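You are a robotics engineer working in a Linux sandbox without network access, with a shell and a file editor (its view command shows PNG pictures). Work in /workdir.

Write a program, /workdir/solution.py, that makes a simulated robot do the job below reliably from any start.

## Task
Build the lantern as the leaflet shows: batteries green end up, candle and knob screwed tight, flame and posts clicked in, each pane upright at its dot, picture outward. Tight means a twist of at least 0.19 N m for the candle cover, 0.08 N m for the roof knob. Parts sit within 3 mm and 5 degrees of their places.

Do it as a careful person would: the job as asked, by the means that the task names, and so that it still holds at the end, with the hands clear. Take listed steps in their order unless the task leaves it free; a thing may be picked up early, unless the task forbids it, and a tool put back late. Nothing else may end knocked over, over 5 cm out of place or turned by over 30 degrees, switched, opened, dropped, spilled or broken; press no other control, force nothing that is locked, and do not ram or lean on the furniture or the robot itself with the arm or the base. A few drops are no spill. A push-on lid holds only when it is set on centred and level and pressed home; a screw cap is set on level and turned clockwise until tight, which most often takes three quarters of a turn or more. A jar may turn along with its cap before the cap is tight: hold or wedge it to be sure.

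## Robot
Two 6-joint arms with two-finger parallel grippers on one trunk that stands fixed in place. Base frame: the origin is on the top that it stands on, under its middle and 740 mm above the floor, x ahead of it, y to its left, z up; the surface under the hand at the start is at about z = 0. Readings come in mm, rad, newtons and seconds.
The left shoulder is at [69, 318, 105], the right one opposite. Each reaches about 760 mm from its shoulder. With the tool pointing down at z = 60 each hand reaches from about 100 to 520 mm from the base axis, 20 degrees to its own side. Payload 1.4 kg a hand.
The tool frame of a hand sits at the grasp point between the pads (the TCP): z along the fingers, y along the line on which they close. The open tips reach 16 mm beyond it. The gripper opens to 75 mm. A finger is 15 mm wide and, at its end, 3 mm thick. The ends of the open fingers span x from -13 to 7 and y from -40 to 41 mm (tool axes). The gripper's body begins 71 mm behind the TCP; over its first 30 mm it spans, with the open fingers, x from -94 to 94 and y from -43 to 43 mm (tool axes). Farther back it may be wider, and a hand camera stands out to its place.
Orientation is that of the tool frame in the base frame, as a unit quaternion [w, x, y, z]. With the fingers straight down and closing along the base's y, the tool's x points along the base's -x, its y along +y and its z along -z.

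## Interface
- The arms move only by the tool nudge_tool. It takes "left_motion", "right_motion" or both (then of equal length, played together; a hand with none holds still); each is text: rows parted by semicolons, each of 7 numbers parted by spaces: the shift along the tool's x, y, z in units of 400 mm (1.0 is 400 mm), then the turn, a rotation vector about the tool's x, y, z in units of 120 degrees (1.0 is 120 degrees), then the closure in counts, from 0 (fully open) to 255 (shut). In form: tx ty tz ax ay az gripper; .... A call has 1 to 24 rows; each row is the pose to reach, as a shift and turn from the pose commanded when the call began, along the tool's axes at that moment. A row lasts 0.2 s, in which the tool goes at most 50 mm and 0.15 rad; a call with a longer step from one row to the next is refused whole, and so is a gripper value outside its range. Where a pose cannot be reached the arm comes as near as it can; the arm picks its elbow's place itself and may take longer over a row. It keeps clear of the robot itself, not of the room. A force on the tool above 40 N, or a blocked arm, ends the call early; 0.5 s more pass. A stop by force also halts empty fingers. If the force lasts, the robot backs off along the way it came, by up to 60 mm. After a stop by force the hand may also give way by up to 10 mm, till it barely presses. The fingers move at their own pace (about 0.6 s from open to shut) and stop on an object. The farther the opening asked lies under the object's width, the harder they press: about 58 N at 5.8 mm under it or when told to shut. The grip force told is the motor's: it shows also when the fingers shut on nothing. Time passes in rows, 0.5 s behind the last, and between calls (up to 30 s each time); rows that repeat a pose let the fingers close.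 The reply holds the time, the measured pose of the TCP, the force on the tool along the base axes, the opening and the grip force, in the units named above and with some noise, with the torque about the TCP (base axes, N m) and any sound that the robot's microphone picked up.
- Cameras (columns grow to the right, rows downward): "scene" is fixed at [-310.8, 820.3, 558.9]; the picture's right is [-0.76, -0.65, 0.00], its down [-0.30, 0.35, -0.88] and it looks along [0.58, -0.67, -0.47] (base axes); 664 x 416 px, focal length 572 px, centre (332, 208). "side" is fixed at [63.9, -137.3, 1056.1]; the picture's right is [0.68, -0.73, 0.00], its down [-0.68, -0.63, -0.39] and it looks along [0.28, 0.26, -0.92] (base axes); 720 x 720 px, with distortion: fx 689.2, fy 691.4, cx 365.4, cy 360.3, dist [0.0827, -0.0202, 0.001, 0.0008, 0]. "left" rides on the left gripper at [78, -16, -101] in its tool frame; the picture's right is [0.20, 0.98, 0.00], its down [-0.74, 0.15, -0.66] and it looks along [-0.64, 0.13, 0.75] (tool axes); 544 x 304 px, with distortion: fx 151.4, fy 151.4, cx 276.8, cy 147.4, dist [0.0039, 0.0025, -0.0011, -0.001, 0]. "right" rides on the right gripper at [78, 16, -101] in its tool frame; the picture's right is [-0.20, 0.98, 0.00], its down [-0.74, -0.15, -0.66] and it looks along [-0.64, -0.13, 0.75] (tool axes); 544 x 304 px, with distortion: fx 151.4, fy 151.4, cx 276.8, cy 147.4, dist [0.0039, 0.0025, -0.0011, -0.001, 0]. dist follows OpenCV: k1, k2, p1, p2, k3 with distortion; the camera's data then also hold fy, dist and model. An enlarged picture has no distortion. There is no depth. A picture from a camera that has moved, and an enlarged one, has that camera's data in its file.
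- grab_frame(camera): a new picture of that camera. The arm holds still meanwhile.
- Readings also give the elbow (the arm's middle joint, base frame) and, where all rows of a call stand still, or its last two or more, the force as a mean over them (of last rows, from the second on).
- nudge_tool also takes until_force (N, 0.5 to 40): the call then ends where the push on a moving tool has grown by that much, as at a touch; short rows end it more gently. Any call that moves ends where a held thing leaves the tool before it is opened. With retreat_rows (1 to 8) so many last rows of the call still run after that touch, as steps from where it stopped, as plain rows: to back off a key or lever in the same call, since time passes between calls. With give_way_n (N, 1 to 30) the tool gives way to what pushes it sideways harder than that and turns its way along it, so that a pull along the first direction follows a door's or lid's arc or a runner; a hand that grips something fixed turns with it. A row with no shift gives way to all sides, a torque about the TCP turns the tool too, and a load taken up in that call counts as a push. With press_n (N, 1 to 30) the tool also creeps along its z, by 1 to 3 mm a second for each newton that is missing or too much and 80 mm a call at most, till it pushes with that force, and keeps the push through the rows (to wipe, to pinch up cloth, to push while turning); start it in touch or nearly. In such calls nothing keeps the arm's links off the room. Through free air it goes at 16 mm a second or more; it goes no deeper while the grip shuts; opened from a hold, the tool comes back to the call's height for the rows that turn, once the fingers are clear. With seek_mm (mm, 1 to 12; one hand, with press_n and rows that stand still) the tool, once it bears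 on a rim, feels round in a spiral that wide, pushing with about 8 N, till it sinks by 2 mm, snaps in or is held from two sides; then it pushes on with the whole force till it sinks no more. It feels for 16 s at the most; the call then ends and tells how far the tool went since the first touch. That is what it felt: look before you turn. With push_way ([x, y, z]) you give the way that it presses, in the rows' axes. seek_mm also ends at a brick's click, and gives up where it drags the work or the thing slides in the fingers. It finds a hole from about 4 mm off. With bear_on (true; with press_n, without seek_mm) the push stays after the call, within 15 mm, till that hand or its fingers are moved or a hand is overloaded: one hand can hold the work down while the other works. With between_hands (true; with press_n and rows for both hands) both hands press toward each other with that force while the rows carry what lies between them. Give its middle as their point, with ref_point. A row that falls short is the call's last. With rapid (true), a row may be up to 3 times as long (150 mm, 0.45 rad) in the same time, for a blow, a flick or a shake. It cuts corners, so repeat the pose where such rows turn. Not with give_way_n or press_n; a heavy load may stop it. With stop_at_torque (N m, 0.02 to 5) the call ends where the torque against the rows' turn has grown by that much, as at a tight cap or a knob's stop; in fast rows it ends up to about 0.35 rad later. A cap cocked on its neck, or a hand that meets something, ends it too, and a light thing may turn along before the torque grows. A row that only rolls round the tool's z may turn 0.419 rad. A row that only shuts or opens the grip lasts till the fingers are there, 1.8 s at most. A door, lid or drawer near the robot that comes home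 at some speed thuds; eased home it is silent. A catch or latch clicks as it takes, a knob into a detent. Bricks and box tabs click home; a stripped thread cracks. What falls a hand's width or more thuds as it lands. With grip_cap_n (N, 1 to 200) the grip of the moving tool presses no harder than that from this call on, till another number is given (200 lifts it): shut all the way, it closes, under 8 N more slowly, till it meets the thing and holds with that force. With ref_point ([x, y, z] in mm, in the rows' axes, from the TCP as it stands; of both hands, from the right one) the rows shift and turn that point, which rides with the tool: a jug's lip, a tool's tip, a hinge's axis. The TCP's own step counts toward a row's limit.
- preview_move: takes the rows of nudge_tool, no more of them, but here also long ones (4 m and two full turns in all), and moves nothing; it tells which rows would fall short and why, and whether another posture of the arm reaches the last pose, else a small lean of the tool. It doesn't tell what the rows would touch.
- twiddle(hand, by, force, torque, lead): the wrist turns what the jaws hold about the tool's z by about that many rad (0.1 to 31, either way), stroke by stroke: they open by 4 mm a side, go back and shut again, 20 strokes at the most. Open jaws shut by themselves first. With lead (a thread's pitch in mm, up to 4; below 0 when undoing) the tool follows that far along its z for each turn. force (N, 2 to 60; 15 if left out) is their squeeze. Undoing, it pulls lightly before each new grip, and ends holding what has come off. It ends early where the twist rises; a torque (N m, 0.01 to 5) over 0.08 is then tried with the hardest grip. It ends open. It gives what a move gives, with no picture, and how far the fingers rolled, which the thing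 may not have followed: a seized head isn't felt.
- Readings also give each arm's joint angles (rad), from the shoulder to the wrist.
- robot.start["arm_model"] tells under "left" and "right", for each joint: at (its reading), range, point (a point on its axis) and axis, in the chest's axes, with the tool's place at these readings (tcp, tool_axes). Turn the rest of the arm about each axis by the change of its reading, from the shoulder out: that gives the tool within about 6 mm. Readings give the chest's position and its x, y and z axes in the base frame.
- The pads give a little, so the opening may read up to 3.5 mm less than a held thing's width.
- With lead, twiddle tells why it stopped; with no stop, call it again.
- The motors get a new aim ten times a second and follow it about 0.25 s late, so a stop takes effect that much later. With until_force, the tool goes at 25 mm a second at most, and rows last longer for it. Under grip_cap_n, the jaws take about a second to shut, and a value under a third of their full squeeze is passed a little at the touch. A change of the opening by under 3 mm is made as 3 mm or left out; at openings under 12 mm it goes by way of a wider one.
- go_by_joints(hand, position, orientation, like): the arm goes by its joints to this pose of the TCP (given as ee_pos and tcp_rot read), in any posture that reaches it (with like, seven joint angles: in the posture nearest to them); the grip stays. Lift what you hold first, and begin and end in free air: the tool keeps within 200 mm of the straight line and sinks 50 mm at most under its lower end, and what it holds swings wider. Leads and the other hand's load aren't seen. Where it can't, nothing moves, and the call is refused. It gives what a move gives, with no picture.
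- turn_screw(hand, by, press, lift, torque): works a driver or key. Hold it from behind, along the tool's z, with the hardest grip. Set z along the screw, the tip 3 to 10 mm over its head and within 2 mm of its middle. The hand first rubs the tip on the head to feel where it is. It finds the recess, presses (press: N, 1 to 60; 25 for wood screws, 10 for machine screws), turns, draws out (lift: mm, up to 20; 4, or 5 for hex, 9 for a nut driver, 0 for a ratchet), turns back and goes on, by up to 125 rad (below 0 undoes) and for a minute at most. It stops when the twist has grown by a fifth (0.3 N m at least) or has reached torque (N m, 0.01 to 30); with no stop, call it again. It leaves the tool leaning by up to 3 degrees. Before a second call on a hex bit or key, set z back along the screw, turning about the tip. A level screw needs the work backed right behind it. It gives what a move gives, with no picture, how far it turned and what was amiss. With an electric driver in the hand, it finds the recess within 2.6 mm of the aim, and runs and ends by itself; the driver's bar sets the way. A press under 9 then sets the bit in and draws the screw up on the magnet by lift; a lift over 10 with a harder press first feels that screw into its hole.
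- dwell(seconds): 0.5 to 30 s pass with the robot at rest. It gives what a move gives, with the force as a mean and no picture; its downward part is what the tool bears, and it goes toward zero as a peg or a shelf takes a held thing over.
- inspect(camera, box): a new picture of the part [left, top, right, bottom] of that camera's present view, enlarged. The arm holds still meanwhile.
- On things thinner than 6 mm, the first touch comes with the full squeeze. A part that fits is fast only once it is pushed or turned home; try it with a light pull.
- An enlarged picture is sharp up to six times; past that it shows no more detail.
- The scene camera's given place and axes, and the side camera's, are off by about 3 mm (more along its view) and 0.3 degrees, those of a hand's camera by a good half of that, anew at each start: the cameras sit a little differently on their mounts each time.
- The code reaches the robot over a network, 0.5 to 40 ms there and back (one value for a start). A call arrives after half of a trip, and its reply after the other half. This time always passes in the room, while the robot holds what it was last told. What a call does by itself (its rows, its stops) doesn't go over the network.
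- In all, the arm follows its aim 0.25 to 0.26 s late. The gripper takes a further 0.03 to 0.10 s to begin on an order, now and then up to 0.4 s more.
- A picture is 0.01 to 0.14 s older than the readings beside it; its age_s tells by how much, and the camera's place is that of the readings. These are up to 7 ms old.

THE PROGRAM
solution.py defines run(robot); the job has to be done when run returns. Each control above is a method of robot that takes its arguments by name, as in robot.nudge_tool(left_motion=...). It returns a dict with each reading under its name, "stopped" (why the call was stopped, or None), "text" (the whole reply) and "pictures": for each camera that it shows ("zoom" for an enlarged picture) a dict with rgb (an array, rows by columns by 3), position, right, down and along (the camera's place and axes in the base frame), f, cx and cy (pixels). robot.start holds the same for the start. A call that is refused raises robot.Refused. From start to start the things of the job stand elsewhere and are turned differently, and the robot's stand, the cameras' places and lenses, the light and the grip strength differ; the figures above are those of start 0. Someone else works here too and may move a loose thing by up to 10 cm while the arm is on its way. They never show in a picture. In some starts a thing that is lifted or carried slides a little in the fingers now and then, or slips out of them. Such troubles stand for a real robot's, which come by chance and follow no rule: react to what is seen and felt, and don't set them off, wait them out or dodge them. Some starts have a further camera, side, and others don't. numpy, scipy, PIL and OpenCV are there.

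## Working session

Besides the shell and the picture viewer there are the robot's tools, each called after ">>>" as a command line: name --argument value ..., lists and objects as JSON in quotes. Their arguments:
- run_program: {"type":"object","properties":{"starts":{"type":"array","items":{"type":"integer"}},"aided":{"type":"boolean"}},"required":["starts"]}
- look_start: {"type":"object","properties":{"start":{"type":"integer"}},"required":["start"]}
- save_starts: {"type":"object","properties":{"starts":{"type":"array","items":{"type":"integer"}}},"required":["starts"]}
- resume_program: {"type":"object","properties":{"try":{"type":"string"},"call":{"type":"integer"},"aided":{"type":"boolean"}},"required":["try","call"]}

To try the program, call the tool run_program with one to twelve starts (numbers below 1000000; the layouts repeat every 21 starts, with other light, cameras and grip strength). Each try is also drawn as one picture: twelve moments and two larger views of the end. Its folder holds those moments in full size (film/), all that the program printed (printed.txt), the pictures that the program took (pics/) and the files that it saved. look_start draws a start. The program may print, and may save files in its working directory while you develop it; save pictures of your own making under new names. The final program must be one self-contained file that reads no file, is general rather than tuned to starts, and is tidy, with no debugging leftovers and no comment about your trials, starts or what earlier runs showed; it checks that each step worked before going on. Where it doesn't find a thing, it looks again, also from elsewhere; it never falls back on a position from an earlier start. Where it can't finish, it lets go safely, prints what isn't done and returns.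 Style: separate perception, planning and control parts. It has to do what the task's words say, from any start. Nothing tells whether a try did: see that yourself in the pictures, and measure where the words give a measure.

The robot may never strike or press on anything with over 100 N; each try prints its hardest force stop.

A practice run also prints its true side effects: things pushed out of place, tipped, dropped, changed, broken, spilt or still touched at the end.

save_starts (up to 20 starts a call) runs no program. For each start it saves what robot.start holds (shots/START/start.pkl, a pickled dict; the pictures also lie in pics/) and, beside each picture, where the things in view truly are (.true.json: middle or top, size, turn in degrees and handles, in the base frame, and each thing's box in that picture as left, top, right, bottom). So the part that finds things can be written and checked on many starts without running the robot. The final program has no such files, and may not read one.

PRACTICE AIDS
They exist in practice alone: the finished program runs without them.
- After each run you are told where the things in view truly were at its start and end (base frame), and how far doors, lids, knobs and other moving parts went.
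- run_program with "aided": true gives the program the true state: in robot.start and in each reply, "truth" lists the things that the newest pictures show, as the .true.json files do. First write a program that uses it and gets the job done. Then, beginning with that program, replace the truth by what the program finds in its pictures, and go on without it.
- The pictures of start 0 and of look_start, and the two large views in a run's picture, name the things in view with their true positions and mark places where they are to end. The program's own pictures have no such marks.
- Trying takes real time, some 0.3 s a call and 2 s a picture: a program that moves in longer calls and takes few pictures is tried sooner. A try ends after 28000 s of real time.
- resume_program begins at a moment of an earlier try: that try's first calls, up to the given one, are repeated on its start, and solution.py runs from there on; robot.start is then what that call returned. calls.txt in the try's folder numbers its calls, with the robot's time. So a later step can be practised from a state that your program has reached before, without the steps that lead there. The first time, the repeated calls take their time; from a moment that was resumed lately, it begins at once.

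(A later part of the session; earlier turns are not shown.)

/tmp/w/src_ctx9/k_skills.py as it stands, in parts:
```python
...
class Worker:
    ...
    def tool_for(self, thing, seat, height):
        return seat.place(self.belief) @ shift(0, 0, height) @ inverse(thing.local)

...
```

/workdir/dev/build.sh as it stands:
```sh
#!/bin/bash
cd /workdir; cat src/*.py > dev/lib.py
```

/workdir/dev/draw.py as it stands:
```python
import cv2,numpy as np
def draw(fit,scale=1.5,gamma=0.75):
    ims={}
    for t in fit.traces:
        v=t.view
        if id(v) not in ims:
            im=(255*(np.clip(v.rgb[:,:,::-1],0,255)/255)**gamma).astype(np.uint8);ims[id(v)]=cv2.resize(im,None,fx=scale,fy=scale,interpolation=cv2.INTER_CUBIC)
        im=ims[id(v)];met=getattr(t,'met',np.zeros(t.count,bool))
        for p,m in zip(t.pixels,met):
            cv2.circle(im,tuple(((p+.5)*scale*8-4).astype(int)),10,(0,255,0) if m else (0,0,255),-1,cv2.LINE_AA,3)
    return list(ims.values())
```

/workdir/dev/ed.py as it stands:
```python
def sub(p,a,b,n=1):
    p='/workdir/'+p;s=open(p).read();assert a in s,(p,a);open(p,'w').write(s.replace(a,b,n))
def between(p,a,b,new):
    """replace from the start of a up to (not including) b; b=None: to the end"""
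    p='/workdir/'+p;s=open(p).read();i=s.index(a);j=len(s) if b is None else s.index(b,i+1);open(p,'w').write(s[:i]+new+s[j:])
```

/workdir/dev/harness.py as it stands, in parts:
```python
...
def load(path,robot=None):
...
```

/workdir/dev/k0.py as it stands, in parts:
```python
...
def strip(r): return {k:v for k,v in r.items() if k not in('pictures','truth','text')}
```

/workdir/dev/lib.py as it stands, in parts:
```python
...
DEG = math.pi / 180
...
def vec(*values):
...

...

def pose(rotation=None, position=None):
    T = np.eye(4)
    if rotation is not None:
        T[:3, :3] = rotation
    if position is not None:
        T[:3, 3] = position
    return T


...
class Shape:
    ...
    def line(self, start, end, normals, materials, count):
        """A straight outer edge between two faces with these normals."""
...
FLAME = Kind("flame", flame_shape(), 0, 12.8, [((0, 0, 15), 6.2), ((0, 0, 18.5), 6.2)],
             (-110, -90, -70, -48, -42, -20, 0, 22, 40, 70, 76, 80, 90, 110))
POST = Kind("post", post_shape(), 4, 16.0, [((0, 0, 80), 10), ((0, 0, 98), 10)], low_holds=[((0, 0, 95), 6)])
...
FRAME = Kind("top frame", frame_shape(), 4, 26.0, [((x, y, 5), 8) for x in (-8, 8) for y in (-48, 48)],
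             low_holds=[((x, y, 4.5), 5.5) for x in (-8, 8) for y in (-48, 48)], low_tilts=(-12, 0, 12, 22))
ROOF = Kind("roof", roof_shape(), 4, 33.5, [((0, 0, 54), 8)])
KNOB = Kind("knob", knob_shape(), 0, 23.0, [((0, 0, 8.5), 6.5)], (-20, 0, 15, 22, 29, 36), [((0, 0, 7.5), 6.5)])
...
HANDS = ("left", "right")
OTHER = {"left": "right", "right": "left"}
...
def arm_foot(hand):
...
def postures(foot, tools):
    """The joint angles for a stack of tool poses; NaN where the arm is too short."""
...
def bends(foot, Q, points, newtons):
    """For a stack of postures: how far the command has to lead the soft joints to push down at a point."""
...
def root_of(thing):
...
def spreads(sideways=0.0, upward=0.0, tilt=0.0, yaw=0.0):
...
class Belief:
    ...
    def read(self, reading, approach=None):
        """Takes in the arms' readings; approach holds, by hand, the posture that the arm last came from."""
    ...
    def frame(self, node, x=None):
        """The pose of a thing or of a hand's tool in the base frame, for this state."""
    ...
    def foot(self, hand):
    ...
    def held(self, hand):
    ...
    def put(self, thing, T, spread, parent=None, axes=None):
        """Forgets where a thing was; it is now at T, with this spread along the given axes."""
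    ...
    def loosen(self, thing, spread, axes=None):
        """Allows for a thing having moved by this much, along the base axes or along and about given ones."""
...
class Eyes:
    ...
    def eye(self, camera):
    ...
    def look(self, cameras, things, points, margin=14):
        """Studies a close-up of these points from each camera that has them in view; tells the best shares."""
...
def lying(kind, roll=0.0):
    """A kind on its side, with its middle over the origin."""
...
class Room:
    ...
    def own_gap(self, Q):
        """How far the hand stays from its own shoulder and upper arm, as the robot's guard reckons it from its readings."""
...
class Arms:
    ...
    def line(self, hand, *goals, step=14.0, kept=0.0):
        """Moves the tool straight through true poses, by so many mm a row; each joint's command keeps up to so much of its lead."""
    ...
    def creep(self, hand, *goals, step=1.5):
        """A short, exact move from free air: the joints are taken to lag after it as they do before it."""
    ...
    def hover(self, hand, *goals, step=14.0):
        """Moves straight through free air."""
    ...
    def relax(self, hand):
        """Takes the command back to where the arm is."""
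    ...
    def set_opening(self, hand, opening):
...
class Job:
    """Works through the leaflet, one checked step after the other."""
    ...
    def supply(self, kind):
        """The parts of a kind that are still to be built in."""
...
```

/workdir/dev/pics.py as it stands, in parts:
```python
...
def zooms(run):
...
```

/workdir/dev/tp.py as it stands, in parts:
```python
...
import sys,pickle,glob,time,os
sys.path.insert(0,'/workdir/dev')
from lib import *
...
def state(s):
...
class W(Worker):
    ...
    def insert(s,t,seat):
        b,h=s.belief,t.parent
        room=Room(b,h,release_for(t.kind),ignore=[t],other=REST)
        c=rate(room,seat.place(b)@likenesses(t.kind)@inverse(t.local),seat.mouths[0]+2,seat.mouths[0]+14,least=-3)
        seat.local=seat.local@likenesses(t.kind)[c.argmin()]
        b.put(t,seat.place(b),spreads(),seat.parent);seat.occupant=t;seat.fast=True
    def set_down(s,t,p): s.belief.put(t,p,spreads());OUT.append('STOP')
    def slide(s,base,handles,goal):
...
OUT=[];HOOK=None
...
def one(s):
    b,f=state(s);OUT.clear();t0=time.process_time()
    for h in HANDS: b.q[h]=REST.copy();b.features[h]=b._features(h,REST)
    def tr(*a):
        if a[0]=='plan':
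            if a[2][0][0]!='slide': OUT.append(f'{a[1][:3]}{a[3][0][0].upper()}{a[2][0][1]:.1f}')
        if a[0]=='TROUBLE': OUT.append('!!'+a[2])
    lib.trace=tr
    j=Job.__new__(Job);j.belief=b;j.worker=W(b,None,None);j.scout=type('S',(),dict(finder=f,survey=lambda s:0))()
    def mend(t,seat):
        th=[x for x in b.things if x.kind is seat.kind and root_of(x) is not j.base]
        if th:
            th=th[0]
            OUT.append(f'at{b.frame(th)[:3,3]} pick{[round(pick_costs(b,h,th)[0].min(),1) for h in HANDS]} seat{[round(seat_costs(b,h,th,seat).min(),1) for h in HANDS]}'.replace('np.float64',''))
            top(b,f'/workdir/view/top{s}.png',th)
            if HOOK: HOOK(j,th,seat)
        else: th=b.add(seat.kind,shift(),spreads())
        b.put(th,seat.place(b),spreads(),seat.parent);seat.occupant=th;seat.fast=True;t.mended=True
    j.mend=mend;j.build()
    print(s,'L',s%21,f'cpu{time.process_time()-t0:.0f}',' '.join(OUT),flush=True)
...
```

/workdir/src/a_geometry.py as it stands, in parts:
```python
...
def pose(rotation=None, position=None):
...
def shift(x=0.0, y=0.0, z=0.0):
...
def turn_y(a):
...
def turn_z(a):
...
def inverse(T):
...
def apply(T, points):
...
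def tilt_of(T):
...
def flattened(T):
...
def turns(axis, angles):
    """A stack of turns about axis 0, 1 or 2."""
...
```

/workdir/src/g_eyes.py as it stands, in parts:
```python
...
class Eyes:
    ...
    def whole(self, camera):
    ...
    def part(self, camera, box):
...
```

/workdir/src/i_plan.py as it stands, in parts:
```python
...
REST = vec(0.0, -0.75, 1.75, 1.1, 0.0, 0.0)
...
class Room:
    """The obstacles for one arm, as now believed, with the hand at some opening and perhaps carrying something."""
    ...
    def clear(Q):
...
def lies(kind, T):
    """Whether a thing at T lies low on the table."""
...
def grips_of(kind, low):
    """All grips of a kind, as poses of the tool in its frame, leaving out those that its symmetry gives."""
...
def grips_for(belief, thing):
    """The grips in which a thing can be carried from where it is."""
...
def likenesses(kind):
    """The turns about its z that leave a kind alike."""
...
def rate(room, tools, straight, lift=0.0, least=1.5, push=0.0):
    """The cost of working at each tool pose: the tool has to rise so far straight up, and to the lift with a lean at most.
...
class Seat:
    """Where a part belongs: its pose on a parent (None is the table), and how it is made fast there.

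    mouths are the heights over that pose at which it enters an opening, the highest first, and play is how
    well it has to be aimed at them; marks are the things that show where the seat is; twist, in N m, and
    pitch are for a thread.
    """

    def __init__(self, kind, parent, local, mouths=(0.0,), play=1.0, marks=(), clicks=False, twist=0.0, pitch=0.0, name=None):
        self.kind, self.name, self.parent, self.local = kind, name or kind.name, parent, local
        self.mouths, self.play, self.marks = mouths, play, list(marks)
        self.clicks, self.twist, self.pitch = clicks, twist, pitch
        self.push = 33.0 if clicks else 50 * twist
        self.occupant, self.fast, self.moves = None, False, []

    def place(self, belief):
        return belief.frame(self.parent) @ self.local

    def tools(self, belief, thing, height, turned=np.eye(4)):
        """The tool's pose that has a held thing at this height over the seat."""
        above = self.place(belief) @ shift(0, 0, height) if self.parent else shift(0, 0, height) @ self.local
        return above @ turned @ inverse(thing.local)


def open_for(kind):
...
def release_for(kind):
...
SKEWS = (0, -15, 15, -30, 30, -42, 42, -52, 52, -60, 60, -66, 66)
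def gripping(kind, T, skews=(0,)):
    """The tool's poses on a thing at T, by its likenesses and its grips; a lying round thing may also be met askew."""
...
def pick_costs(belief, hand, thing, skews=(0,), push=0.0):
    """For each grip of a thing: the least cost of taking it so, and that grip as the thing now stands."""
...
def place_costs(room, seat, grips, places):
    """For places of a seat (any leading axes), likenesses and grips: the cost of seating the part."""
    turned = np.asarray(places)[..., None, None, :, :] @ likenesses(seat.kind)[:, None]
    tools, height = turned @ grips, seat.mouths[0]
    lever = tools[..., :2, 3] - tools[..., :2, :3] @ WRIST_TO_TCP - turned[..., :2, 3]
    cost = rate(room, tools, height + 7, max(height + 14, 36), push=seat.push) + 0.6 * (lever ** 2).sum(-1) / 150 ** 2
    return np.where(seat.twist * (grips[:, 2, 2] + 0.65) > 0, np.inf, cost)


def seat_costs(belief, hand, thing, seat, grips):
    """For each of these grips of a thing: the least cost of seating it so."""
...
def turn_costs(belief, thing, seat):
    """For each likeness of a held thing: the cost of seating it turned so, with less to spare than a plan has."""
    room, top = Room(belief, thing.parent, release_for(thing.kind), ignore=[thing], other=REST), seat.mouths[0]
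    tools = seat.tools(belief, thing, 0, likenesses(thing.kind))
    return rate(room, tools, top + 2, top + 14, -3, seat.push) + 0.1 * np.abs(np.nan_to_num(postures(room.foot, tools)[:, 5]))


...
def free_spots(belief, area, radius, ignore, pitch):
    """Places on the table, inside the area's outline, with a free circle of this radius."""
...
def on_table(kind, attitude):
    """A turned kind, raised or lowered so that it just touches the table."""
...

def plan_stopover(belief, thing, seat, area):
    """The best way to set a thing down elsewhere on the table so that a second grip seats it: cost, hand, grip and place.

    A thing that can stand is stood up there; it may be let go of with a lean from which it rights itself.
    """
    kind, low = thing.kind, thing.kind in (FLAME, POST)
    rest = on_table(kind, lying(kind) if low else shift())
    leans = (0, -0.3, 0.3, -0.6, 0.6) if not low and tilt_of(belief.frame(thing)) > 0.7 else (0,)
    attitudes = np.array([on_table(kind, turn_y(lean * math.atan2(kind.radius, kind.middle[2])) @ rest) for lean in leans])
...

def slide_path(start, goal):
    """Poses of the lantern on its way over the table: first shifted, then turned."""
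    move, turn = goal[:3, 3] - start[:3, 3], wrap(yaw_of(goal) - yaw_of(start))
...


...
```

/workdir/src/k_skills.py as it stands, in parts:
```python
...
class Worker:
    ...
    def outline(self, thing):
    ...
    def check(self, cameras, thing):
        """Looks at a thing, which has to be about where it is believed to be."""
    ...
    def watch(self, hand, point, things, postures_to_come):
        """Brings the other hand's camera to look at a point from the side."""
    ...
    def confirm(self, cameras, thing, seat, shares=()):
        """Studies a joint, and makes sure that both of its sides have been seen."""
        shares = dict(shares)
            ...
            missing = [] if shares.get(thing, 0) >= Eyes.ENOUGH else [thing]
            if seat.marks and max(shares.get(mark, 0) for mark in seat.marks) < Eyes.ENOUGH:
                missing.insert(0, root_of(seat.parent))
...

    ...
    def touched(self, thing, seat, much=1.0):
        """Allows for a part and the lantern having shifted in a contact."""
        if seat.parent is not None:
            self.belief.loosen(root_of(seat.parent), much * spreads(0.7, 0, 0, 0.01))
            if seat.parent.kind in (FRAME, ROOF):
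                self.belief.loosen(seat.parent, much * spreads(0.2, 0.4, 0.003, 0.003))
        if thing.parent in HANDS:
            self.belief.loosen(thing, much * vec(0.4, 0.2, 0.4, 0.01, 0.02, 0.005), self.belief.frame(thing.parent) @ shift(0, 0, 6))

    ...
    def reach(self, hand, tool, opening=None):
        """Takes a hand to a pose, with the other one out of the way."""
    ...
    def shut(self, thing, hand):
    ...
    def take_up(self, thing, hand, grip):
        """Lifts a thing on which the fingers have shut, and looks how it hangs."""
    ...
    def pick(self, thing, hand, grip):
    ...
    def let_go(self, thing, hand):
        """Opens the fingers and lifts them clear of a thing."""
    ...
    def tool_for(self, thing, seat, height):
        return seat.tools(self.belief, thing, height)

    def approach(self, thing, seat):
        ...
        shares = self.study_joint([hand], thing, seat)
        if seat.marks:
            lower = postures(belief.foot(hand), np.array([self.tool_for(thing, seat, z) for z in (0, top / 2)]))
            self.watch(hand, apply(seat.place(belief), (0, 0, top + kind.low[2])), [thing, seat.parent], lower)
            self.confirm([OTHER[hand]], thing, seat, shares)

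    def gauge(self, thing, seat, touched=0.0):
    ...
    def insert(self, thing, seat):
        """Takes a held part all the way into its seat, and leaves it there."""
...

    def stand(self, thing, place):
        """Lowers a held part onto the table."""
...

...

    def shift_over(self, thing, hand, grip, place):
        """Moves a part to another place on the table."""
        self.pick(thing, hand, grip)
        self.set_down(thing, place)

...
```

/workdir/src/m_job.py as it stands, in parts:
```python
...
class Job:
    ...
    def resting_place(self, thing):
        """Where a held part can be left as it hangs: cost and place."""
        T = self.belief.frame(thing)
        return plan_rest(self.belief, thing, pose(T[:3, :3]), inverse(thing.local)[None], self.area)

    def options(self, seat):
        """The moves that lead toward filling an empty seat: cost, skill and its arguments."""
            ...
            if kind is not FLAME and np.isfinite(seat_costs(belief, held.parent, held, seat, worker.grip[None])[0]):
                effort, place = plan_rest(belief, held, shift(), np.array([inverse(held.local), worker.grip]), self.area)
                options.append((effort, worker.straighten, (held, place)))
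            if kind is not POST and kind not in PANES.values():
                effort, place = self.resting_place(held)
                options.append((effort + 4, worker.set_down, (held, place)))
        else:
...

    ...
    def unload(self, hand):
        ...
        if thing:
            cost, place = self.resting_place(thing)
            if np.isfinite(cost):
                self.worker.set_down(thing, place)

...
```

```bash
cd /workdir && cat > /tmp/w/p3.py <<'E'
import sys;sys.path.insert(0,'/workdir/dev')
from ed import *
P='src/i_plan.py';K='src/k_skills.py';J='src/m_job.py'
sub(P,'(grips[:, 2, 2] + 0.65)','(grips[:, 2, 2] + 0.74)')
sub(P,'''
    def tools(self, belief, thing, height, turned=np.eye(4)):
        """The tool's pose that has a held thing at this height over the seat."""
        above = self.place(belief) @ shift(0, 0, height) if self.parent else shift(0, 0, height) @ self.local
        return above @ turned @ inverse(thing.local)
''','')
sub(P,'seat.tools(belief, thing, 0, likenesses(thing.kind))','seat.place(belief) @ likenesses(thing.kind) @ inverse(thing.local)')
sub(P,'its pose on a parent (None is the table), and','its pose on a parent, and')
between(P,'def plan_stopover(','def slide_path(','''def table_poses(belief, thing, area, radius):
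    """Poses on the table, turned all ways, with a free circle of this radius for a thing."""
    spots = free_spots(belief, area, radius, [thing], 45)
    return np.reshape([shift(*spot) @ turns(2, np.arange(12) * math.pi / 6) for spot in spots], (-1, 4, 4))


def plan_stopover(belief, thing, seat, area):
    """The best way to set a thing down elsewhere so that a second grip seats it: cost, hand, grip and the tool's pose there.

    A thing that can stand is stood up; it may be let go of with a lean from which it rights itself.
    """
    kind, low = thing.kind, thing.kind in (FLAME, POST)
    rest = on_table(kind, lying(kind) if low else shift())
    if low:
        attitudes, leans = [rest, rest @ turn_z(math.pi)], np.zeros(2)
    else:
        leans = vec(0, -0.3, 0.3, -0.6, 0.6) if tilt_of(belief.frame(thing)) > 0.7 else vec(0)
        attitudes = [on_table(kind, turn_y(lean * math.atan2(kind.radius, kind.middle[2]))) for lean in leans]
    places = table_poses(belief, thing, area, max(apply(rest, kind.points)[:, 0].max(), kind.radius, 25) + 10)
    rooms = {hand: Room(belief, hand, open_for(kind), ignore=[thing], other=REST) for hand in HANDS}
    if not len(places):
        return np.inf, None, None, None

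    def costs(hand, tools, before):
        cost, useful = np.full(tools.shape[:-2], np.inf), np.isfinite(before)
        cost[..., useful] = rate(rooms[hand], tools[..., useful, :, :], 16, 40) + before[useful]
        return cost

    seconds, again = grips_of(kind, lies(kind, rest)), gripping(kind, rest)
    again = places[:, None, None] @ again[::1 + len(again) // 8]
    onward = np.min([costs(hand, again, seat_costs(belief, hand, thing, seat, seconds)) for hand in HANDS], (0, 2, 3))
    tools, plans = (places[:, None] @ np.array(attitudes))[:, :, None] @ grips_for(belief, thing), []
    for hand in HANDS:
        taking, grips = pick_costs(belief, hand, thing, SKEWS)
        cost = costs(hand, tools, taking) + onward[:, None, None] + 2 * np.abs(leans)[:, None]
        best = np.unravel_index(cost.argmin(), cost.shape)
        plans.append((cost[best], hand, grips[best[2]], tools[best]))
    return min(plans, key=lambda plan: plan[0])


def plan_rest(belief, thing, attitude, grips, area):
    """The best place to rest a held thing in this attitude, with room for these other grips: cost and the tool's pose there."""
    places = table_poses(belief, thing, area, thing.kind.radius + 20) @ on_table(thing.kind, attitude)
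    tools = places[:, None] @ np.array([inverse(thing.local)] + grips)
    cost = rate(Room(belief, thing.parent, release_for(thing.kind), ignore=[thing], other=REST), tools, 10, 40, least=0).max(1)
    return (cost.min(), tools[cost.argmin(), 0]) if len(places) else (np.inf, None)


''')
sub(K,'return seat.tools(self.belief, thing, height)','return seat.place(self.belief) @ shift(0, 0, height) @ inverse(thing.local)')
between(K,'    def stand(self','    def shift_over(','''    def stand(self, thing, tool):
        """Lowers a held part onto the table, with the tool about at this pose."""
        belief, arms, hand, kind = self.belief, self.arms, thing.parent, thing.kind

        def above(height):
            return shift(0, 0, height) @ on_table(kind, tool @ thing.local) @ inverse(thing.local)

        self.reach(hand, above(30))
        self.eyes.look([hand], [thing], self.outline(thing))
        arms.hover(hand, above(7))
        arms.line(hand, above(-2.5), step=2)
        arms.relax(hand)
        T = belief.frame(thing)
        belief.put(thing, on_table(kind, T if tilt_of(T) > 0.7 else flattened(T)), spreads(3, 0.3, 0.02, 0.06))

    def set_down(self, thing, tool):
        """Leaves a held part on the table."""
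        hand = thing.parent
        self.stand(thing, tool)
        self.let_go(thing, hand)
        self.check([hand], thing)

    def straighten(self, thing, tool):
        """Rests a part that has slid in the fingers on the table, and takes it again as it was taken at first."""
        hand = thing.parent
        self.stand(thing, tool)
        self.arms.set_opening(hand, release_for(thing.kind))
        self.eyes.look([hand], [thing], self.outline(thing))
        self.arms.creep(hand, self.belief.frame(thing) @ self.grip, step=4)
        self.shut(thing, hand)
        self.take_up(thing, hand, self.grip)

''')
sub(K,'''    def shift_over(self, thing, hand, grip, place):''','''    def shift_over(self, thing, hand, grip, tool):''')
sub(K,'''        self.pick(thing, hand, grip)
        self.set_down(thing, place)''','''        self.pick(thing, hand, grip)
        self.set_down(thing, tool)''')
sub(K,'''        if seat.parent is not None:
            self.belief.loosen(root_of(seat.parent), much * spreads(0.7, 0, 0, 0.01))
            if seat.parent.kind in (FRAME, ROOF):
                self.belief.loosen(seat.parent, much * spreads(0.2, 0.4, 0.003, 0.003))
''','''        self.belief.loosen(root_of(seat.parent), much * spreads(0.7, 0, 0, 0.01))
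        if seat.parent.kind in (FRAME, ROOF):
            self.belief.loosen(seat.parent, much * spreads(0.2, 0.4, 0.003, 0.003))
''')
sub(K,'''        if seat.marks:
            lower = postures(belief.foot(hand), np.array([self.tool_for(thing, seat, z) for z in (0, top / 2)]))
            self.watch(hand, apply(seat.place(belief), (0, 0, top + kind.low[2])), [thing, seat.parent], lower)
            self.confirm([OTHER[hand]], thing, seat, shares)
''','''        lower = postures(belief.foot(hand), np.array([self.tool_for(thing, seat, z) for z in (0, top / 2)]))
        self.watch(hand, apply(seat.place(belief), (0, 0, top + kind.low[2])), [thing, seat.parent], lower)
        self.confirm([OTHER[hand]], thing, seat, shares)
''')
sub(K,'if seat.marks and max(','if max(')
sub(J,'''        """Where a held part can be left as it hangs: cost and place."""
        T = self.belief.frame(thing)
        return plan_rest(self.belief, thing, pose(T[:3, :3]), inverse(thing.local)[None], self.area)
''','''        """Where a held part can be left as it hangs: cost and the tool's pose there."""
        return plan_rest(self.belief, thing, pose(self.belief.frame(thing)[:3, :3]), [], self.area)
''')
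sub(J,'''                effort, place = plan_rest(belief, held, shift(), np.array([inverse(held.local), worker.grip]), self.area)
                options.append((effort, worker.straighten, (held, place)))''','''                effort, tool = plan_rest(belief, held, shift(), [worker.grip], self.area)
                options.append((effort, worker.straighten, (held, tool)))''')
sub(J,'''                effort, place = self.resting_place(held)
                options.append((effort + 4, worker.set_down, (held, place)))''','''                effort, tool = self.resting_place(held)
                options.append((effort + 4, worker.set_down, (held, tool)))''')
sub(J,'''            cost, place = self.resting_place(thing)
            if np.isfinite(cost):
                self.worker.set_down(thing, place)''','''            cost, tool = self.resting_place(thing)
            if np.isfinite(cost):
                self.worker.set_down(thing, tool)''')
sub('dev/tp.py','''        room=Room(b,h,release_for(t.kind),ignore=[t],other=REST)
        c=rate(room,seat.place(b)@likenesses(t.kind)@inverse(t.local),seat.mouths[0]+2,seat.mouths[0]+14,least=-3)
''','''        c=turn_costs(b,t,seat)
''')
sub('dev/tp.py',"def set_down(s,t,p): s.belief.put(t,p,spreads());OUT.append('STOP')","def set_down(s,t,p): T=p@t.local;s.belief.put(t,on_table(t.kind,T if tilt_of(T)>.7 else flattened(T)),spreads());OUT.append(f'STOP{tilt_of(T)/DEG:.0f}')")
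sub('dev/tp.py','seat_costs(b,h,th,seat)','seat_costs(b,h,th,seat,grips_for(b,th))')
sub('dev/tp.py',"    b,f=state(s);OUT.clear()","    b,f=state(s)\n    for t in b.things: t.tried=[];t.fixed=False\n    OUT.clear()")
E
python3 /tmp/w/p3.py && dev/build.sh; grep -n "STOP" runs/03*_start148/log.txt | head -3 | cut -c1-300; grep -l "robot's body" runs/03*/log.txt; grep -n "robot's body" runs/03*_start148/log.txt | head -2 | cut -c1-420; ls dev/cache | tr '\n' ' '; rm dev/cache/112.pkl; time OMP_NUM_THREADS=1 python3 dev/tp.py 2>&1 | cut -c1-260
```

```text
runs/033_start141/log.txt
runs/034_start131/log.txt
runs/034_start139/log.txt
runs/034_start140/log.txt
runs/034_start148/log.txt
486:  c373 t310.4 nudge_tool left rows13  pos [224.9, 195.3, 98.4] F [3.2, -0.6, 11.7] M [-0.17, -0.09, 0.03] w 11.9 59.9  left hand out of reach, approached as far as the arm can: row 8 (row 8: the arm would meet the robot's body; short by 3.0 mm and 0.017 rad)
663:  c521 t447.8 nudge_tool left rows9  pos [204.1, 252.8, 119.8] F [0.8, 0.7, 10.8] M [-0.08, -0.13, 0.01] w 15.2 59.6  left hand out of reach, approached as far as the arm can: row 5 (row 5: the arm would meet the robot's body; short by 6.0 mm and 0.017 rad)
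1.pkl 105.pkl 107.pkl 108.pkl 109.pkl 110.pkl 111.pkl 112.pkl 113.pkl 114.pkl 115.pkl 116.pkl 117.pkl 118.pkl 119.pkl 120.pkl 121.pkl 122.pkl 123.pkl 124.pkl 125.pkl 1 L 1 cpu8 midL0.1 secL0.5 thiL0.6 canL0.3 flaL6.0 posL0.2 posL0.2 posL1.3 posL0.3 SLIDE(0,15) girL6.8 SLIDE(4,90) fisL0.5 SLIDE(0,90) floL0.5 SLIDE(0,90) butL0.9 topR0.3 rooL0.6 knoR8.8 STOP0 knoL4.2
105 L 0 cpu9 midL0.1 secL0.8 thiR0.5 canL0.1 flaL5.9 posL0.2 posL0.1 posL0.1 posL0.2 SLIDE(3,105) girL0.2 SLIDE(0,90) fisL0.2 SLIDE(0,90) floL0.1 SLIDE(30,90) butL1.9 topR0.1 rooL0.5 knoL3.8
108 L 3 cpu4 midL0.1 secL0.3 thiL0.5 canL0.1 flaL5.5 posL0.5 posL0.2 posL0.3 posL0.3 girL2.4 SLIDE(15,90) fisL0.3 SLIDE(0,90) floL0.3 SLIDE(0,60) butL1.3 topL0.3 rooL0.5 knoL3.8
109 L 4 cpu5 midR0.1 secR0.4 thiR0.9 canR0.1 flaR4.5 posL0.1 posL0.2 posL0.1 posL0.1 girL0.3 SLIDE(40,30) fisL0.8 SLIDE(68,120) floL0.3 SLIDE(0,90) butL0.2 topR0.2 rooR0.5 knoR3.8
107 L 2 cpu13 midL0.1 secR0.5 thiL0.7 canL0.1 flaR10.5 STOP90 flaR4.0 posL0.1 posL0.6 posL0.2 posL0.2 SLIDE(6,90) girL0.4 SLIDE(0,90) fisL0.3 SLIDE(0,90) floL0.3 SLIDE(0,90) butL0.8 topR0.2 rooL0.5 knoL4.0
110 L 5 cpu5 midL0.1 secL0.5 thiL0.5 canL0.1 flaL4.7 posL0.1 posL0.1 posL0.2 posL0.3 SLIDE(4,75) girL0.6 SLIDE(0,105) fisL0.2 SLIDE(0,90) floL0.2 SLIDE(0,105) butL0.3 topL0.2 rooL0.5 knoL4.4
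111 L 6 cpu10 midL0.1 secL0.5 thiR0.5 canR0.2 flaR4.5 posL0.1 posL0.1 posL0.1 posL0.1 SLIDE(1,75) girL1.9 SLIDE(0,90) fisL0.3 SLIDE(0,45) floL0.3 SLIDE(0,105) butL0.3 topR0.2 rooL0.8 knoL3.9
113 L 8 cpu7 midR0.1 secR0.8 thiR0.3 canR0.1 flaR20.0 STOP90 flaR4.7 posL0.2 posL0.2 posL0.2 posR1.1 SLIDE(36,105) girL0.7 SLIDE(0,90) fisL0.8 SLIDE(0,135) floR0.2 SLIDE(0,45) butL0.5 topR0.1 rooR0.4 knoR3.7
114 L 9 cpu11 midR0.1 secR0.7 thiR0.3 canR0.1 flaR10.5 STOP90 flaL4.4 posL0.3 posL0.2 posL0.2 posL0.5 SLIDE(18,75) girL1.1 SLIDE(0,90) fisL0.6 SLIDE(0,150) floR0.2 SLIDE(0,75) butR0.3 topR0.1 rooR0.5 knoR4.0
112 missing []
112 L 7 cpu8 midL0.1 secL0.8 thiR0.5 canL0.1 flaR4.4 posL0.1 posL0.1 posL0.1 posL0.1 SLIDE(25,90) girL0.3 SLIDE(0,90) fisL0.2 SLIDE(0,90) floL0.2 SLIDE(0,90) butL0.3 topL0.2 rooL0.7 knoL9.3 STOP26 knoL3.8
115 L 10 cpu4 midR0.1 secR0.4 thiR0.5 canR0.1 flaR12.0 STOP90 flaR4.3 posL0.1 posL0.1 posL0.1 posL0.1 girL0.3 SLIDE(9,120) fisL1.0 SLIDE(0,60) floL1.4 butR0.4 topR0.1 rooL0.5 knoR3.8
116 L 11 cpu6 midL0.1 secL0.3 thiL0.7 canL0.1 flaL10.7 STOP90 flaL4.6 posL0.1 posL0.1 posL0.1 posL0.1 SLIDE(40,60) girL0.7 SLIDE(0,60) fisL0.3 SLIDE(0,90) floL0.3 butL1.6 topR0.2 rooL0.6 knoL3.6
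117 L 12 cpu9 midL0.1 secL0.4 thiL0.7 canL0.1 flaR11.7 STOP90 flaR4.0 posL0.2 posL0.1 posL0.2 posL0.1 SLIDE(30,120) girL1.9 SLIDE(0,105) fisL0.3 SLIDE(0,60) floL0.3 SLIDE(0,45) butL1.3 topR0.2 rooL0.5 knoL3.8
118 L 13 cpu8 midL0.1 secL0.7 thiR0.6 canL0.1 flaL10.6 STOP90 flaR4.3 posL0.2 posL0.1 posL0.1 posL0.6 SLIDE(10,45) girL1.0 SLIDE(0,105) fisL0.5 SLIDE(0,75) floL0.4 SLIDE(0,75) butL1.4 topL0.1 rooL0.5 knoL4.1
120 L 15 cpu5 midR0.1 secR0.5 thiR2.6 canR0.1 flaR4.5 posL0.2 posL0.2 posL0.2 posL0.2 girL0.6 SLIDE(8,60) fisL1.0 SLIDE(0,90) floL1.6 SLIDE(0,90) butL0.5 topR0.1 rooR0.6 knoR3.8
119 L 14 cpu7 midL0.1 secL1.0 thiR0.9 canL0.1 flaL5.8 posL0.1 posL0.1 posL0.1 posL0.6 SLIDE(14,105) girL1.7 SLIDE(0,105) fisL0.6 SLIDE(0,75) floL0.5 SLIDE(0,90) butL1.4 topR0.2 rooL0.9 knoL4.2
122 L 17 cpu8 midR0.1 secR0.4 thiR0.6 canR0.1 flaR4.9 posL0.2 posR0.2 posR0.3 posL0.3 girR2.3 SLIDE(31,0) fisL2.0 SLIDE(0,135) floR0.2 SLIDE(0,60) butR1.0 topR0.1 rooR1.3 knoR3.6
121 L 16 cpu12 midL0.1 secL0.5 thiL0.4 canL0.1 flaR10.4 STOP90 flaR4.2 posL0.2 posL0.2 posL0.2 posL0.7 SLIDE(22,90) girL0.3 SLIDE(0,90) fisL0.3 SLIDE(0,90) floL0.2 SLIDE(0,90) butL1.3 topL0.2 rooL0.5 knoL3.9
123 L 18 cpu7 midL0.1 secL0.7 thiR1.3 canL0.2 flaL5.6 posL0.1 posL0.2 SLIDE(22,45) posL0.3 posL0.2 SLIDE(0,105) girL0.7 SLIDE(0,105) fisL1.7 SLIDE(0,90) floL1.4 SLIDE(0,60) butL1.1 topR0.2 rooL0.6 knoR3.9
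124 L 19 cpu8 midR0.1 secR0.4 thiL0.4 canR0.1 flaR2.8 posL0.1 posL0.1 posL0.2 posL0.2 girL0.3 SLIDE(3,105) fisL0.6 SLIDE(0,60) floL0.7 SLIDE(0,45) butL0.4 topR0.1 rooR0.5 knoR3.7
125 L 20 cpu17 midL0.1 secL0.7 thiR0.5 canL0.2 flaL10.1 STOP90 flaR4.0 posL0.1 posL0.1 posL0.1 posL0.1 girL2.5 SLIDE(17,120) fisL0.4 floL2.3 butL0.5 topR0.3 rooL0.6 knoR5.0
real	1m46.119s
user	2m51.443s
sys	0m18.562s
```

```bash
cd /tmp/w && cat > c148.py <<'E'
import sys;sys.path.insert(0,'/workdir/dev')
from lib import *
import lib,harness as H,pics,re,glob,json
np.set_printoptions(precision=2,suppress=True,linewidth=200)
b,seat=H.load(f'/workdir/runs/034_start140/cp/916.pkl')
for d in sorted(glob.glob('/workdir/runs/03[2-4]_start*')):
    run=d.split('/')[-1];Z=pics.zooms(run);last={};L=open(d+'/log.txt').read().split('\n');n=0
    for i,l in enumerate(L):
        m=re.match(r'\s+v(\d+)_\d+ (left|right) f',l)
        if m and int(m[1]) in Z: last[m[2]]=int(m[1])
        m=re.match(r'\s+c(\d+) \S+ nudge_tool (\w+) .*',l)
        if m and "robot's body" in l and n<4:
            n+=1;h=m[2];p=json.load(open(Z[last[h]]))
            told=pose(Rotation.from_matrix(np.column_stack([p['right'],p['down'],p['along']])).as_matrix(),p['position'])
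            tool=told@inverse(b.cameras[h].local);q=postures(arm_foot(h),tool)
            room=Room(b,h,15,ignore=b.things);room.foot=arm_foot(h);room.error=np.zeros(6)
            nxt=next((x.strip()[:30] for x in L[i:i+8] if x.startswith('     ')),'')
            print(run,m[1],h,q[0],[round(float(room.own_gap(q+bends(room.foot,q,tool[:3,3],N))[0]),1) for N in (0,8,12,20,27,33)],nxt,'|',l[l.index('approached')+34:][:100])
E
OMP_NUM_THREADS=1 python3 c148.py
```

```text
033_start141 227 right [-0.58 -0.04  2.4   1.31 -0.06  0.18] [7.7, 2.6, 3.9, 12.1, 13.9, 20.3] TROUBLE third battery Trouble( | row 3 (row 3: the arm would meet the robot's body; short by 5.0 mm and 0.0 rad)
034_start131 587 left [-0.2  -0.58  2.34  0.83  0.03  0.02] [23.9, 9.2, 3.2, -7.3, -20.4, -29.6] push 12 [0.22 1.24] False | row 6 (row 6: the arm would meet the robot's body; short by 10.0 mm and 0.035 rad)
034_start139 579 left [-0.19 -0.56  2.27  1.21  0.   -0.03] [9.3, 4.3, 1.9, -2.8, -6.7, -9.9] push 20 [0.26 1.97] False | row 4 (row 4: the arm would meet the robot's body; short by 4.0 mm and 0.017 rad)
034_start139 604 left [-0.18 -0.74  2.29  1.19  0.01 -0.04] [7.2, 1.4, -0.7, -3.9, -8.0, -10.2] push 20 [0.45 1.07] False | row 4 (row 4: the arm would meet the robot's body; short by 5.0 mm and 0.017 rad)
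034_start139 629 left [-0.19 -0.74  2.29  1.19 -0.01 -0.05] [7.6, 1.8, -0.3, -3.0, -7.1, -9.1] push 20 [0.6  1.04] False | row 5 (row 5: the arm would meet the robot's body; short by 8.0 mm and 0.035 rad)
034_start139 654 left [-0.2  -0.73  2.28  1.2  -0.01 -0.05] [8.9, 3.1, 1.0, -1.9, -6.0, -8.1] push 20 [0.34 0.04] True | row 6 (row 6: the arm would meet the robot's body; short by 7.0 mm and 0.035 rad) | heard: snap
034_start140 531 left [-0.51 -0.69  2.37  1.15 -0.11 -0.42] [28.9, 23.0, 20.4, 15.9, 12.7, 3.7] push 27 [0.09 0.5 ] True | row 10 (row 10: the arm would meet the robot's body; short by 5.0 mm and 0.017 rad) | heard: snap
034_start148 373 left [ 0.36 -1.02  2.92  0.47  1.37  0.77] [25.3, 13.0, 5.8, -13.2, -26.8, -32.0] push 20 [0.47 3.96] False | row 8 (row 8: the arm would meet the robot's body; short by 3.0 mm and 0.017 rad)
034_start148 521 left [-0.29 -0.63  2.26  1.17  0.09  0.24] [7.5, 0.6, -2.4, -7.4, -10.5, -14.0] push 20 [0.7  1.49] False | row 5 (row 5: the arm would meet the robot's body; short by 6.0 mm and 0.017 rad)
034_start148 546 left [-0.32 -0.62  2.25  1.18  0.07  0.21] [8.9, 2.3, -0.6, -5.5, -8.8, -12.8] push 20 [0.86 1.79] False | row 6 (row 6: the arm would meet the robot's body; short by 7.0 mm and 0.035 rad)
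034_start148 571 left [-0.33 -0.62  2.25  1.18  0.06  0.21] [9.2, 2.6, -0.3, -5.3, -8.5, -12.7] push 20 [0.34 1.56] False | row 6 (row 6: the arm would meet the robot's body; short by 5.0 mm and 0.017 rad)
```

```bash
cd /tmp/w && cat > k1.py <<'E'
import sys;sys.path.insert(0,'/workdir/dev')
import tp
from tp import *
_o=Job.options
def o(s,seat):
    if seat.kind is KNOB or seat.name.startswith('gir'):
        b=s.belief;t=s.supply(seat.kind)[0];np.set_printoptions(precision=1)
        print(seat.name,b.frame(t)[:3,3],seat.place(b)[:3,3])
        if seat.kind is KNOB:
          for h in HANDS:
            p=seat.push;a=seat_costs(b,h,t,seat,grips_for(b,t));seat.push=0;c=seat_costs(b,h,t,seat,grips_for(b,t));seat.push=p
            print(h,pick_costs(b,h,t)[0],a,c)
    return _o(s,seat)
Job.options=o
one(1)
E
OMP_NUM_THREADS=1 python3 k1.py; /workdir/dev/ls runs/034_start148 2>/dev/null | head -0; cd /workdir; grep -h "plan knob\|plan giraffe" runs/034_start148/log.txt runs/03*_start127/log.txt
```

```text
giraffe pane [289.3 346.9   4.1] [227.3 135.6  23.8]
giraffe pane [289.3 346.9   4.1] [215.3 139.   23.8]
knob [ 283.8 -270.4    0. ] [235.4 179.6 197.7]
left [inf inf inf inf inf inf] [inf inf inf 2.9 1.9 1.7] [inf inf inf 2.9 1.9 1.7]
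right [2.1 1.3 1.8 2.  2.3 2.5] [inf inf inf inf inf inf] [inf inf inf inf inf inf]
knob [175.5 -45.4  -0.1] [235.4 179.6 197.7]
left [2.3 1.3 1.8 2.1 2.3 2.5] [inf inf inf 2.9 1.9 1.7] [inf inf inf 2.9 1.9 1.7]
right [2.2 1.3 1.8 2.1 2.3 2.5] [inf inf inf inf inf inf] [inf inf inf inf inf inf]
1 L 1 cpu8 midL0.1 secL0.5 thiL0.6 canL0.3 flaL6.0 posL0.2 posL0.2 posL1.3 posL0.3 SLIDE(0,15) girL6.8 SLIDE(4,90) fisL0.5 SLIDE(0,90) floL0.5 SLIDE(0,90) butL0.9 topR0.3 rooL0.6 knoR8.8 STOP0 knoL4.2
```

```bash
cd /workdir && head -30 dev/tf.py; time OMP_NUM_THREADS=1 python3 dev/tf.py 2>&1 | cut -c1-200 | tail -30
```

```text
"""offline survey test: tf.py [-v] [-n (no side)] starts..."""
import sys,pickle,glob,time
sys.path.insert(0,'/workdir/dev')
from lib import *
import lib,scene
from draw import draw
np.set_printoptions(precision=0,suppress=True,linewidth=200)
V='-v' in sys.argv;NS='-n' in sys.argv;kinds=[a[1:] for a in sys.argv if a[0]=='+']
lib.trace=(lambda *a:print('   ',*a) if not kinds or any(k in a[1] for k in kinds) else 0) if V else (lambda *a:0)
def one(s):
    st,D,T=pickle.load(open(sorted(glob.glob(f'/workdir/runs/*_start{s}/survey.pkl'))[-1],'rb'))
    b=Belief(st);eyes=Eyes(scene.Fake(st),b);f=Finder(b,eyes);t0=time.process_time();done=None
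    D=sorted(enumerate(D),key=lambda d:d[1][0] not in HANDS)
    for k,(c,r,v) in D:
        if c=='side' and NS: continue
        v.rgb=cv2.imdecode(v.rgb,1).astype(np.float32);v.trimmed(.022);b.read(r)
        if V: print('view',k,c)
        f.scan(v)
        if done is None and not f.missing(): done=k
        if V:
            im=v.rgb[:,:,::-1].astype(np.uint8).copy()
            for t in b.things:
                tr=Trace(v,t.kind.shape,inverse(eyes.eye(c))@b.frame(t),[],(np.zeros((0,3)),np.zeros(0)))
                for p in tr.pixels: cv2.circle(im,tuple(p.round().astype(int)),2,(0,255,0) if f.sure(root_of(t)) else (0,0,255),-1)
            for p in v.project(apply(inverse(eyes.eye(c))@shift(*LEAFLET_SPOTS[f.paper.argmax()])@LEAFLET_REST,LEAFLET.shape.samples[:,:3])): cv2.circle(im,tuple(p.round().astype(int)),4,(255,0,0),-1)
            cv2.imwrite(f'/workdir/view/f{k}.jpg',im)
    msg=[];worst=0
    pairs=[(b.frame(f.loose(k)[0])[:2,3],scene.truth_pose(t)[1][:2,3]) for t in T for k in(BASE,ROOF,FRAME,COVER) if scene.KINDS.get(t['name']) is k and f.loose(k)]
    A,B=np.array(pairs).transpose(1,0,2);a_,b_=A-A.mean(0),B-B.mean(0);ang=math.atan2((a_[:,0]*b_[:,1]-a_[:,1]*b_[:,0]).sum(),(a_*b_).sum())
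    AL=shift(*B.mean(0))@turn_z(ang)@shift(*-A.mean(0));msg.append(f'off{norm(A.mean(0)-B.mean(0)):.0f}')
105 L 0 done@ 1 cpu20 worst1.7 off4; knob [ 318. -141.    1.]; leaflet [572.  54.   0.] 3.41 vs 2.68
1 L 1 done@ 1 cpu23 worst1.4 off5; knob [ 283. -266.    1.]; leaflet [560.  60.   0.] 3.44 vs 2.47
107 L 2 done@ 11 cpu24 worst2.0 off3; extra flame 0.45/1.81 [443. 672.   7.]; knob [ 305. -140.    1.]; leaflet [578. 108.   0.] 3.79 vs 2.65
108 L 3 done@ None cpu24 worst5.0 off2; UNSURE roof [0.31]; knob [ 165. -140.    0.]; leaflet [566. 168.   0.] 4.65 vs 2.95
110 L 5 done@ 8 cpu18 worst2.6 off5; knob [235.  40.   1.]; leaflet [578. 132.   0.] 4.31 vs 2.69
109 L 4 done@ 11 cpu22 worst2.2 off5; extra flame 0.36/2.77 [562. 596.  12.]; knob [ 197. -432.    1.]; leaflet [590. -60.   0.] 3.37 vs 2.69
112 L 7 done@ 9 cpu17 worst4.6 off8; knob [380.  87.  12.]; leaflet [566. 210.   0.] 3.37 vs 2.60
111 L 6 done@ 8 cpu20 worst1.4 off3; knob [219. -60.   1.]; leaflet [578. 132.   0.] 4.18 vs 2.63
113 L 8 done@ 9 cpu20 worst2.6 off3; knob [ 179. -483.    1.]; leaflet [ 578. -264.    0.] 3.46 vs 2.91
114 L 9 done@ None cpu25 worst919.6 off7; UNSURE flame [0.41, 0.19]; WRONG flame d920 a1.56 m0.41 [422. 376.   6.]; UNSURE knob [0.5]; knob [ 164. -415.    5.]; leaflet [ 578. -168.    0.] 3.55 vs 3.0
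115 L 10 done@ 11 cpu17 worst3.6 off4; knob [ 242. -402.    0.]; leaflet [530.  84.   0.] 4.22 vs 2.83
116 L 11 done@ 11 cpu18 worst2.5 off3; knob [ 192. -121.    0.]; leaflet [566.  96.   0.] 3.78 vs 2.82
117 L 12 done@ None cpu22 worst20.0 off6; WRONG flame d20 a0.03 m1.21 [341.  19.   8.]; UNSURE knob [0.22]; knob [ 215. -115.   10.]; leaflet [572. 102.   0.] 3.55 vs 2.74
118 L 13 done@ 1 cpu20 worst1.1 off4; knob [152. -37.   1.]; leaflet [524. 150.   0.] 3.75 vs 2.67
119 L 14 done@ 1 cpu23 worst8.0 off14; knob [ 281. -132.    2.]; WRONG post d8 a0.01 m0.00 [381. 362.  18.]; leaflet [524. 174.   0.] 4.35 vs 3.03
120 L 15 done@ 11 cpu21 worst1.3 off4; knob [ 205. -187.    1.]; leaflet [584. -72.   0.] 4.00 vs 2.56
121 L 16 done@ 0 cpu21 worst1.5 off1; knob [ 232. -180.    1.]; leaflet [578. 210.   0.] 4.10 vs 2.96
122 L 17 done@ None cpu25 worst2.6 off5; UNSURE knob [0.31]; knob [ 296. -384.    7.]; leaflet [ 584. -192.    0.] 4.29 vs 2.76
123 L 18 done@ None cpu19 worst1.5 off4; UNSURE knob [0.16]; knob [ 172. -110.   11.]; leaflet [578. 126.   0.] 3.55 vs 2.54
124 L 19 done@ None cpu18 worst17.4 off3; UNSURE battery [3.02, 2.03, 0.2]; WRONG battery d17 a0.00 m0.20 [ 508. -349.    0.]; knob [ 331. -363.    1.]; leaflet [584.   0.   0.] 4.05 vs 3.26
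125 L 20 done@ 11 cpu20 worst4.3 off5; knob [ 300. -263.    1.]; leaflet [578. 144.   0.] 3.57 vs 2.81
real	3m50.843s
user	7m11.224s
sys	0m7.355s
```

```bash
cd /workdir && cp dev/whole.py solution.py && dev/build.sh && python3 -m pyflakes dev/lib.py 2>/dev/null | grep -v "'trace'" | head; python3 - <<'E'
import ast,builtins
src=open('/workdir/dev/lib.py').read();t=ast.parse(src)
names={n.id for n in ast.walk(t) if isinstance(n,ast.Name) and isinstance(n.ctx,ast.Load)}
defs={n.id for n in ast.walk(t) if isinstance(n,ast.Name) and isinstance(n.ctx,ast.Store)}|{n.name for n in ast.walk(t) if isinstance(n,(ast.FunctionDef,ast.ClassDef,ast.ExceptHandler))}|{a.arg for n in ast.walk(t) if isinstance(n,ast.arguments) for a in n.args+n.kwonlyargs+[x for x in (n.vararg,n.kwarg) if x]}|{(a.asname or a.name) for n in ast.walk(t) if isinstance(n,(ast.Import,ast.ImportFrom)) for a in n.names}
print('undefined',names-defs-set(dir(builtins)))
attrs={n.attr for n in ast.walk(t) if isinstance(n,ast.Attribute)}
print('unused',[n.name for n in ast.walk(t) if isinstance(n,ast.FunctionDef) and n.name not in names|attrs])
E
```

```text
undefined set()
unused ['whole']
```

```bash
cd /workdir && python3 - <<'E'
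import sys;sys.path.insert(0,'dev')
from ed import *
between('src/g_eyes.py','    def whole(self','    def part(self','')
E
dev/build.sh
```

```text
(no output)
```

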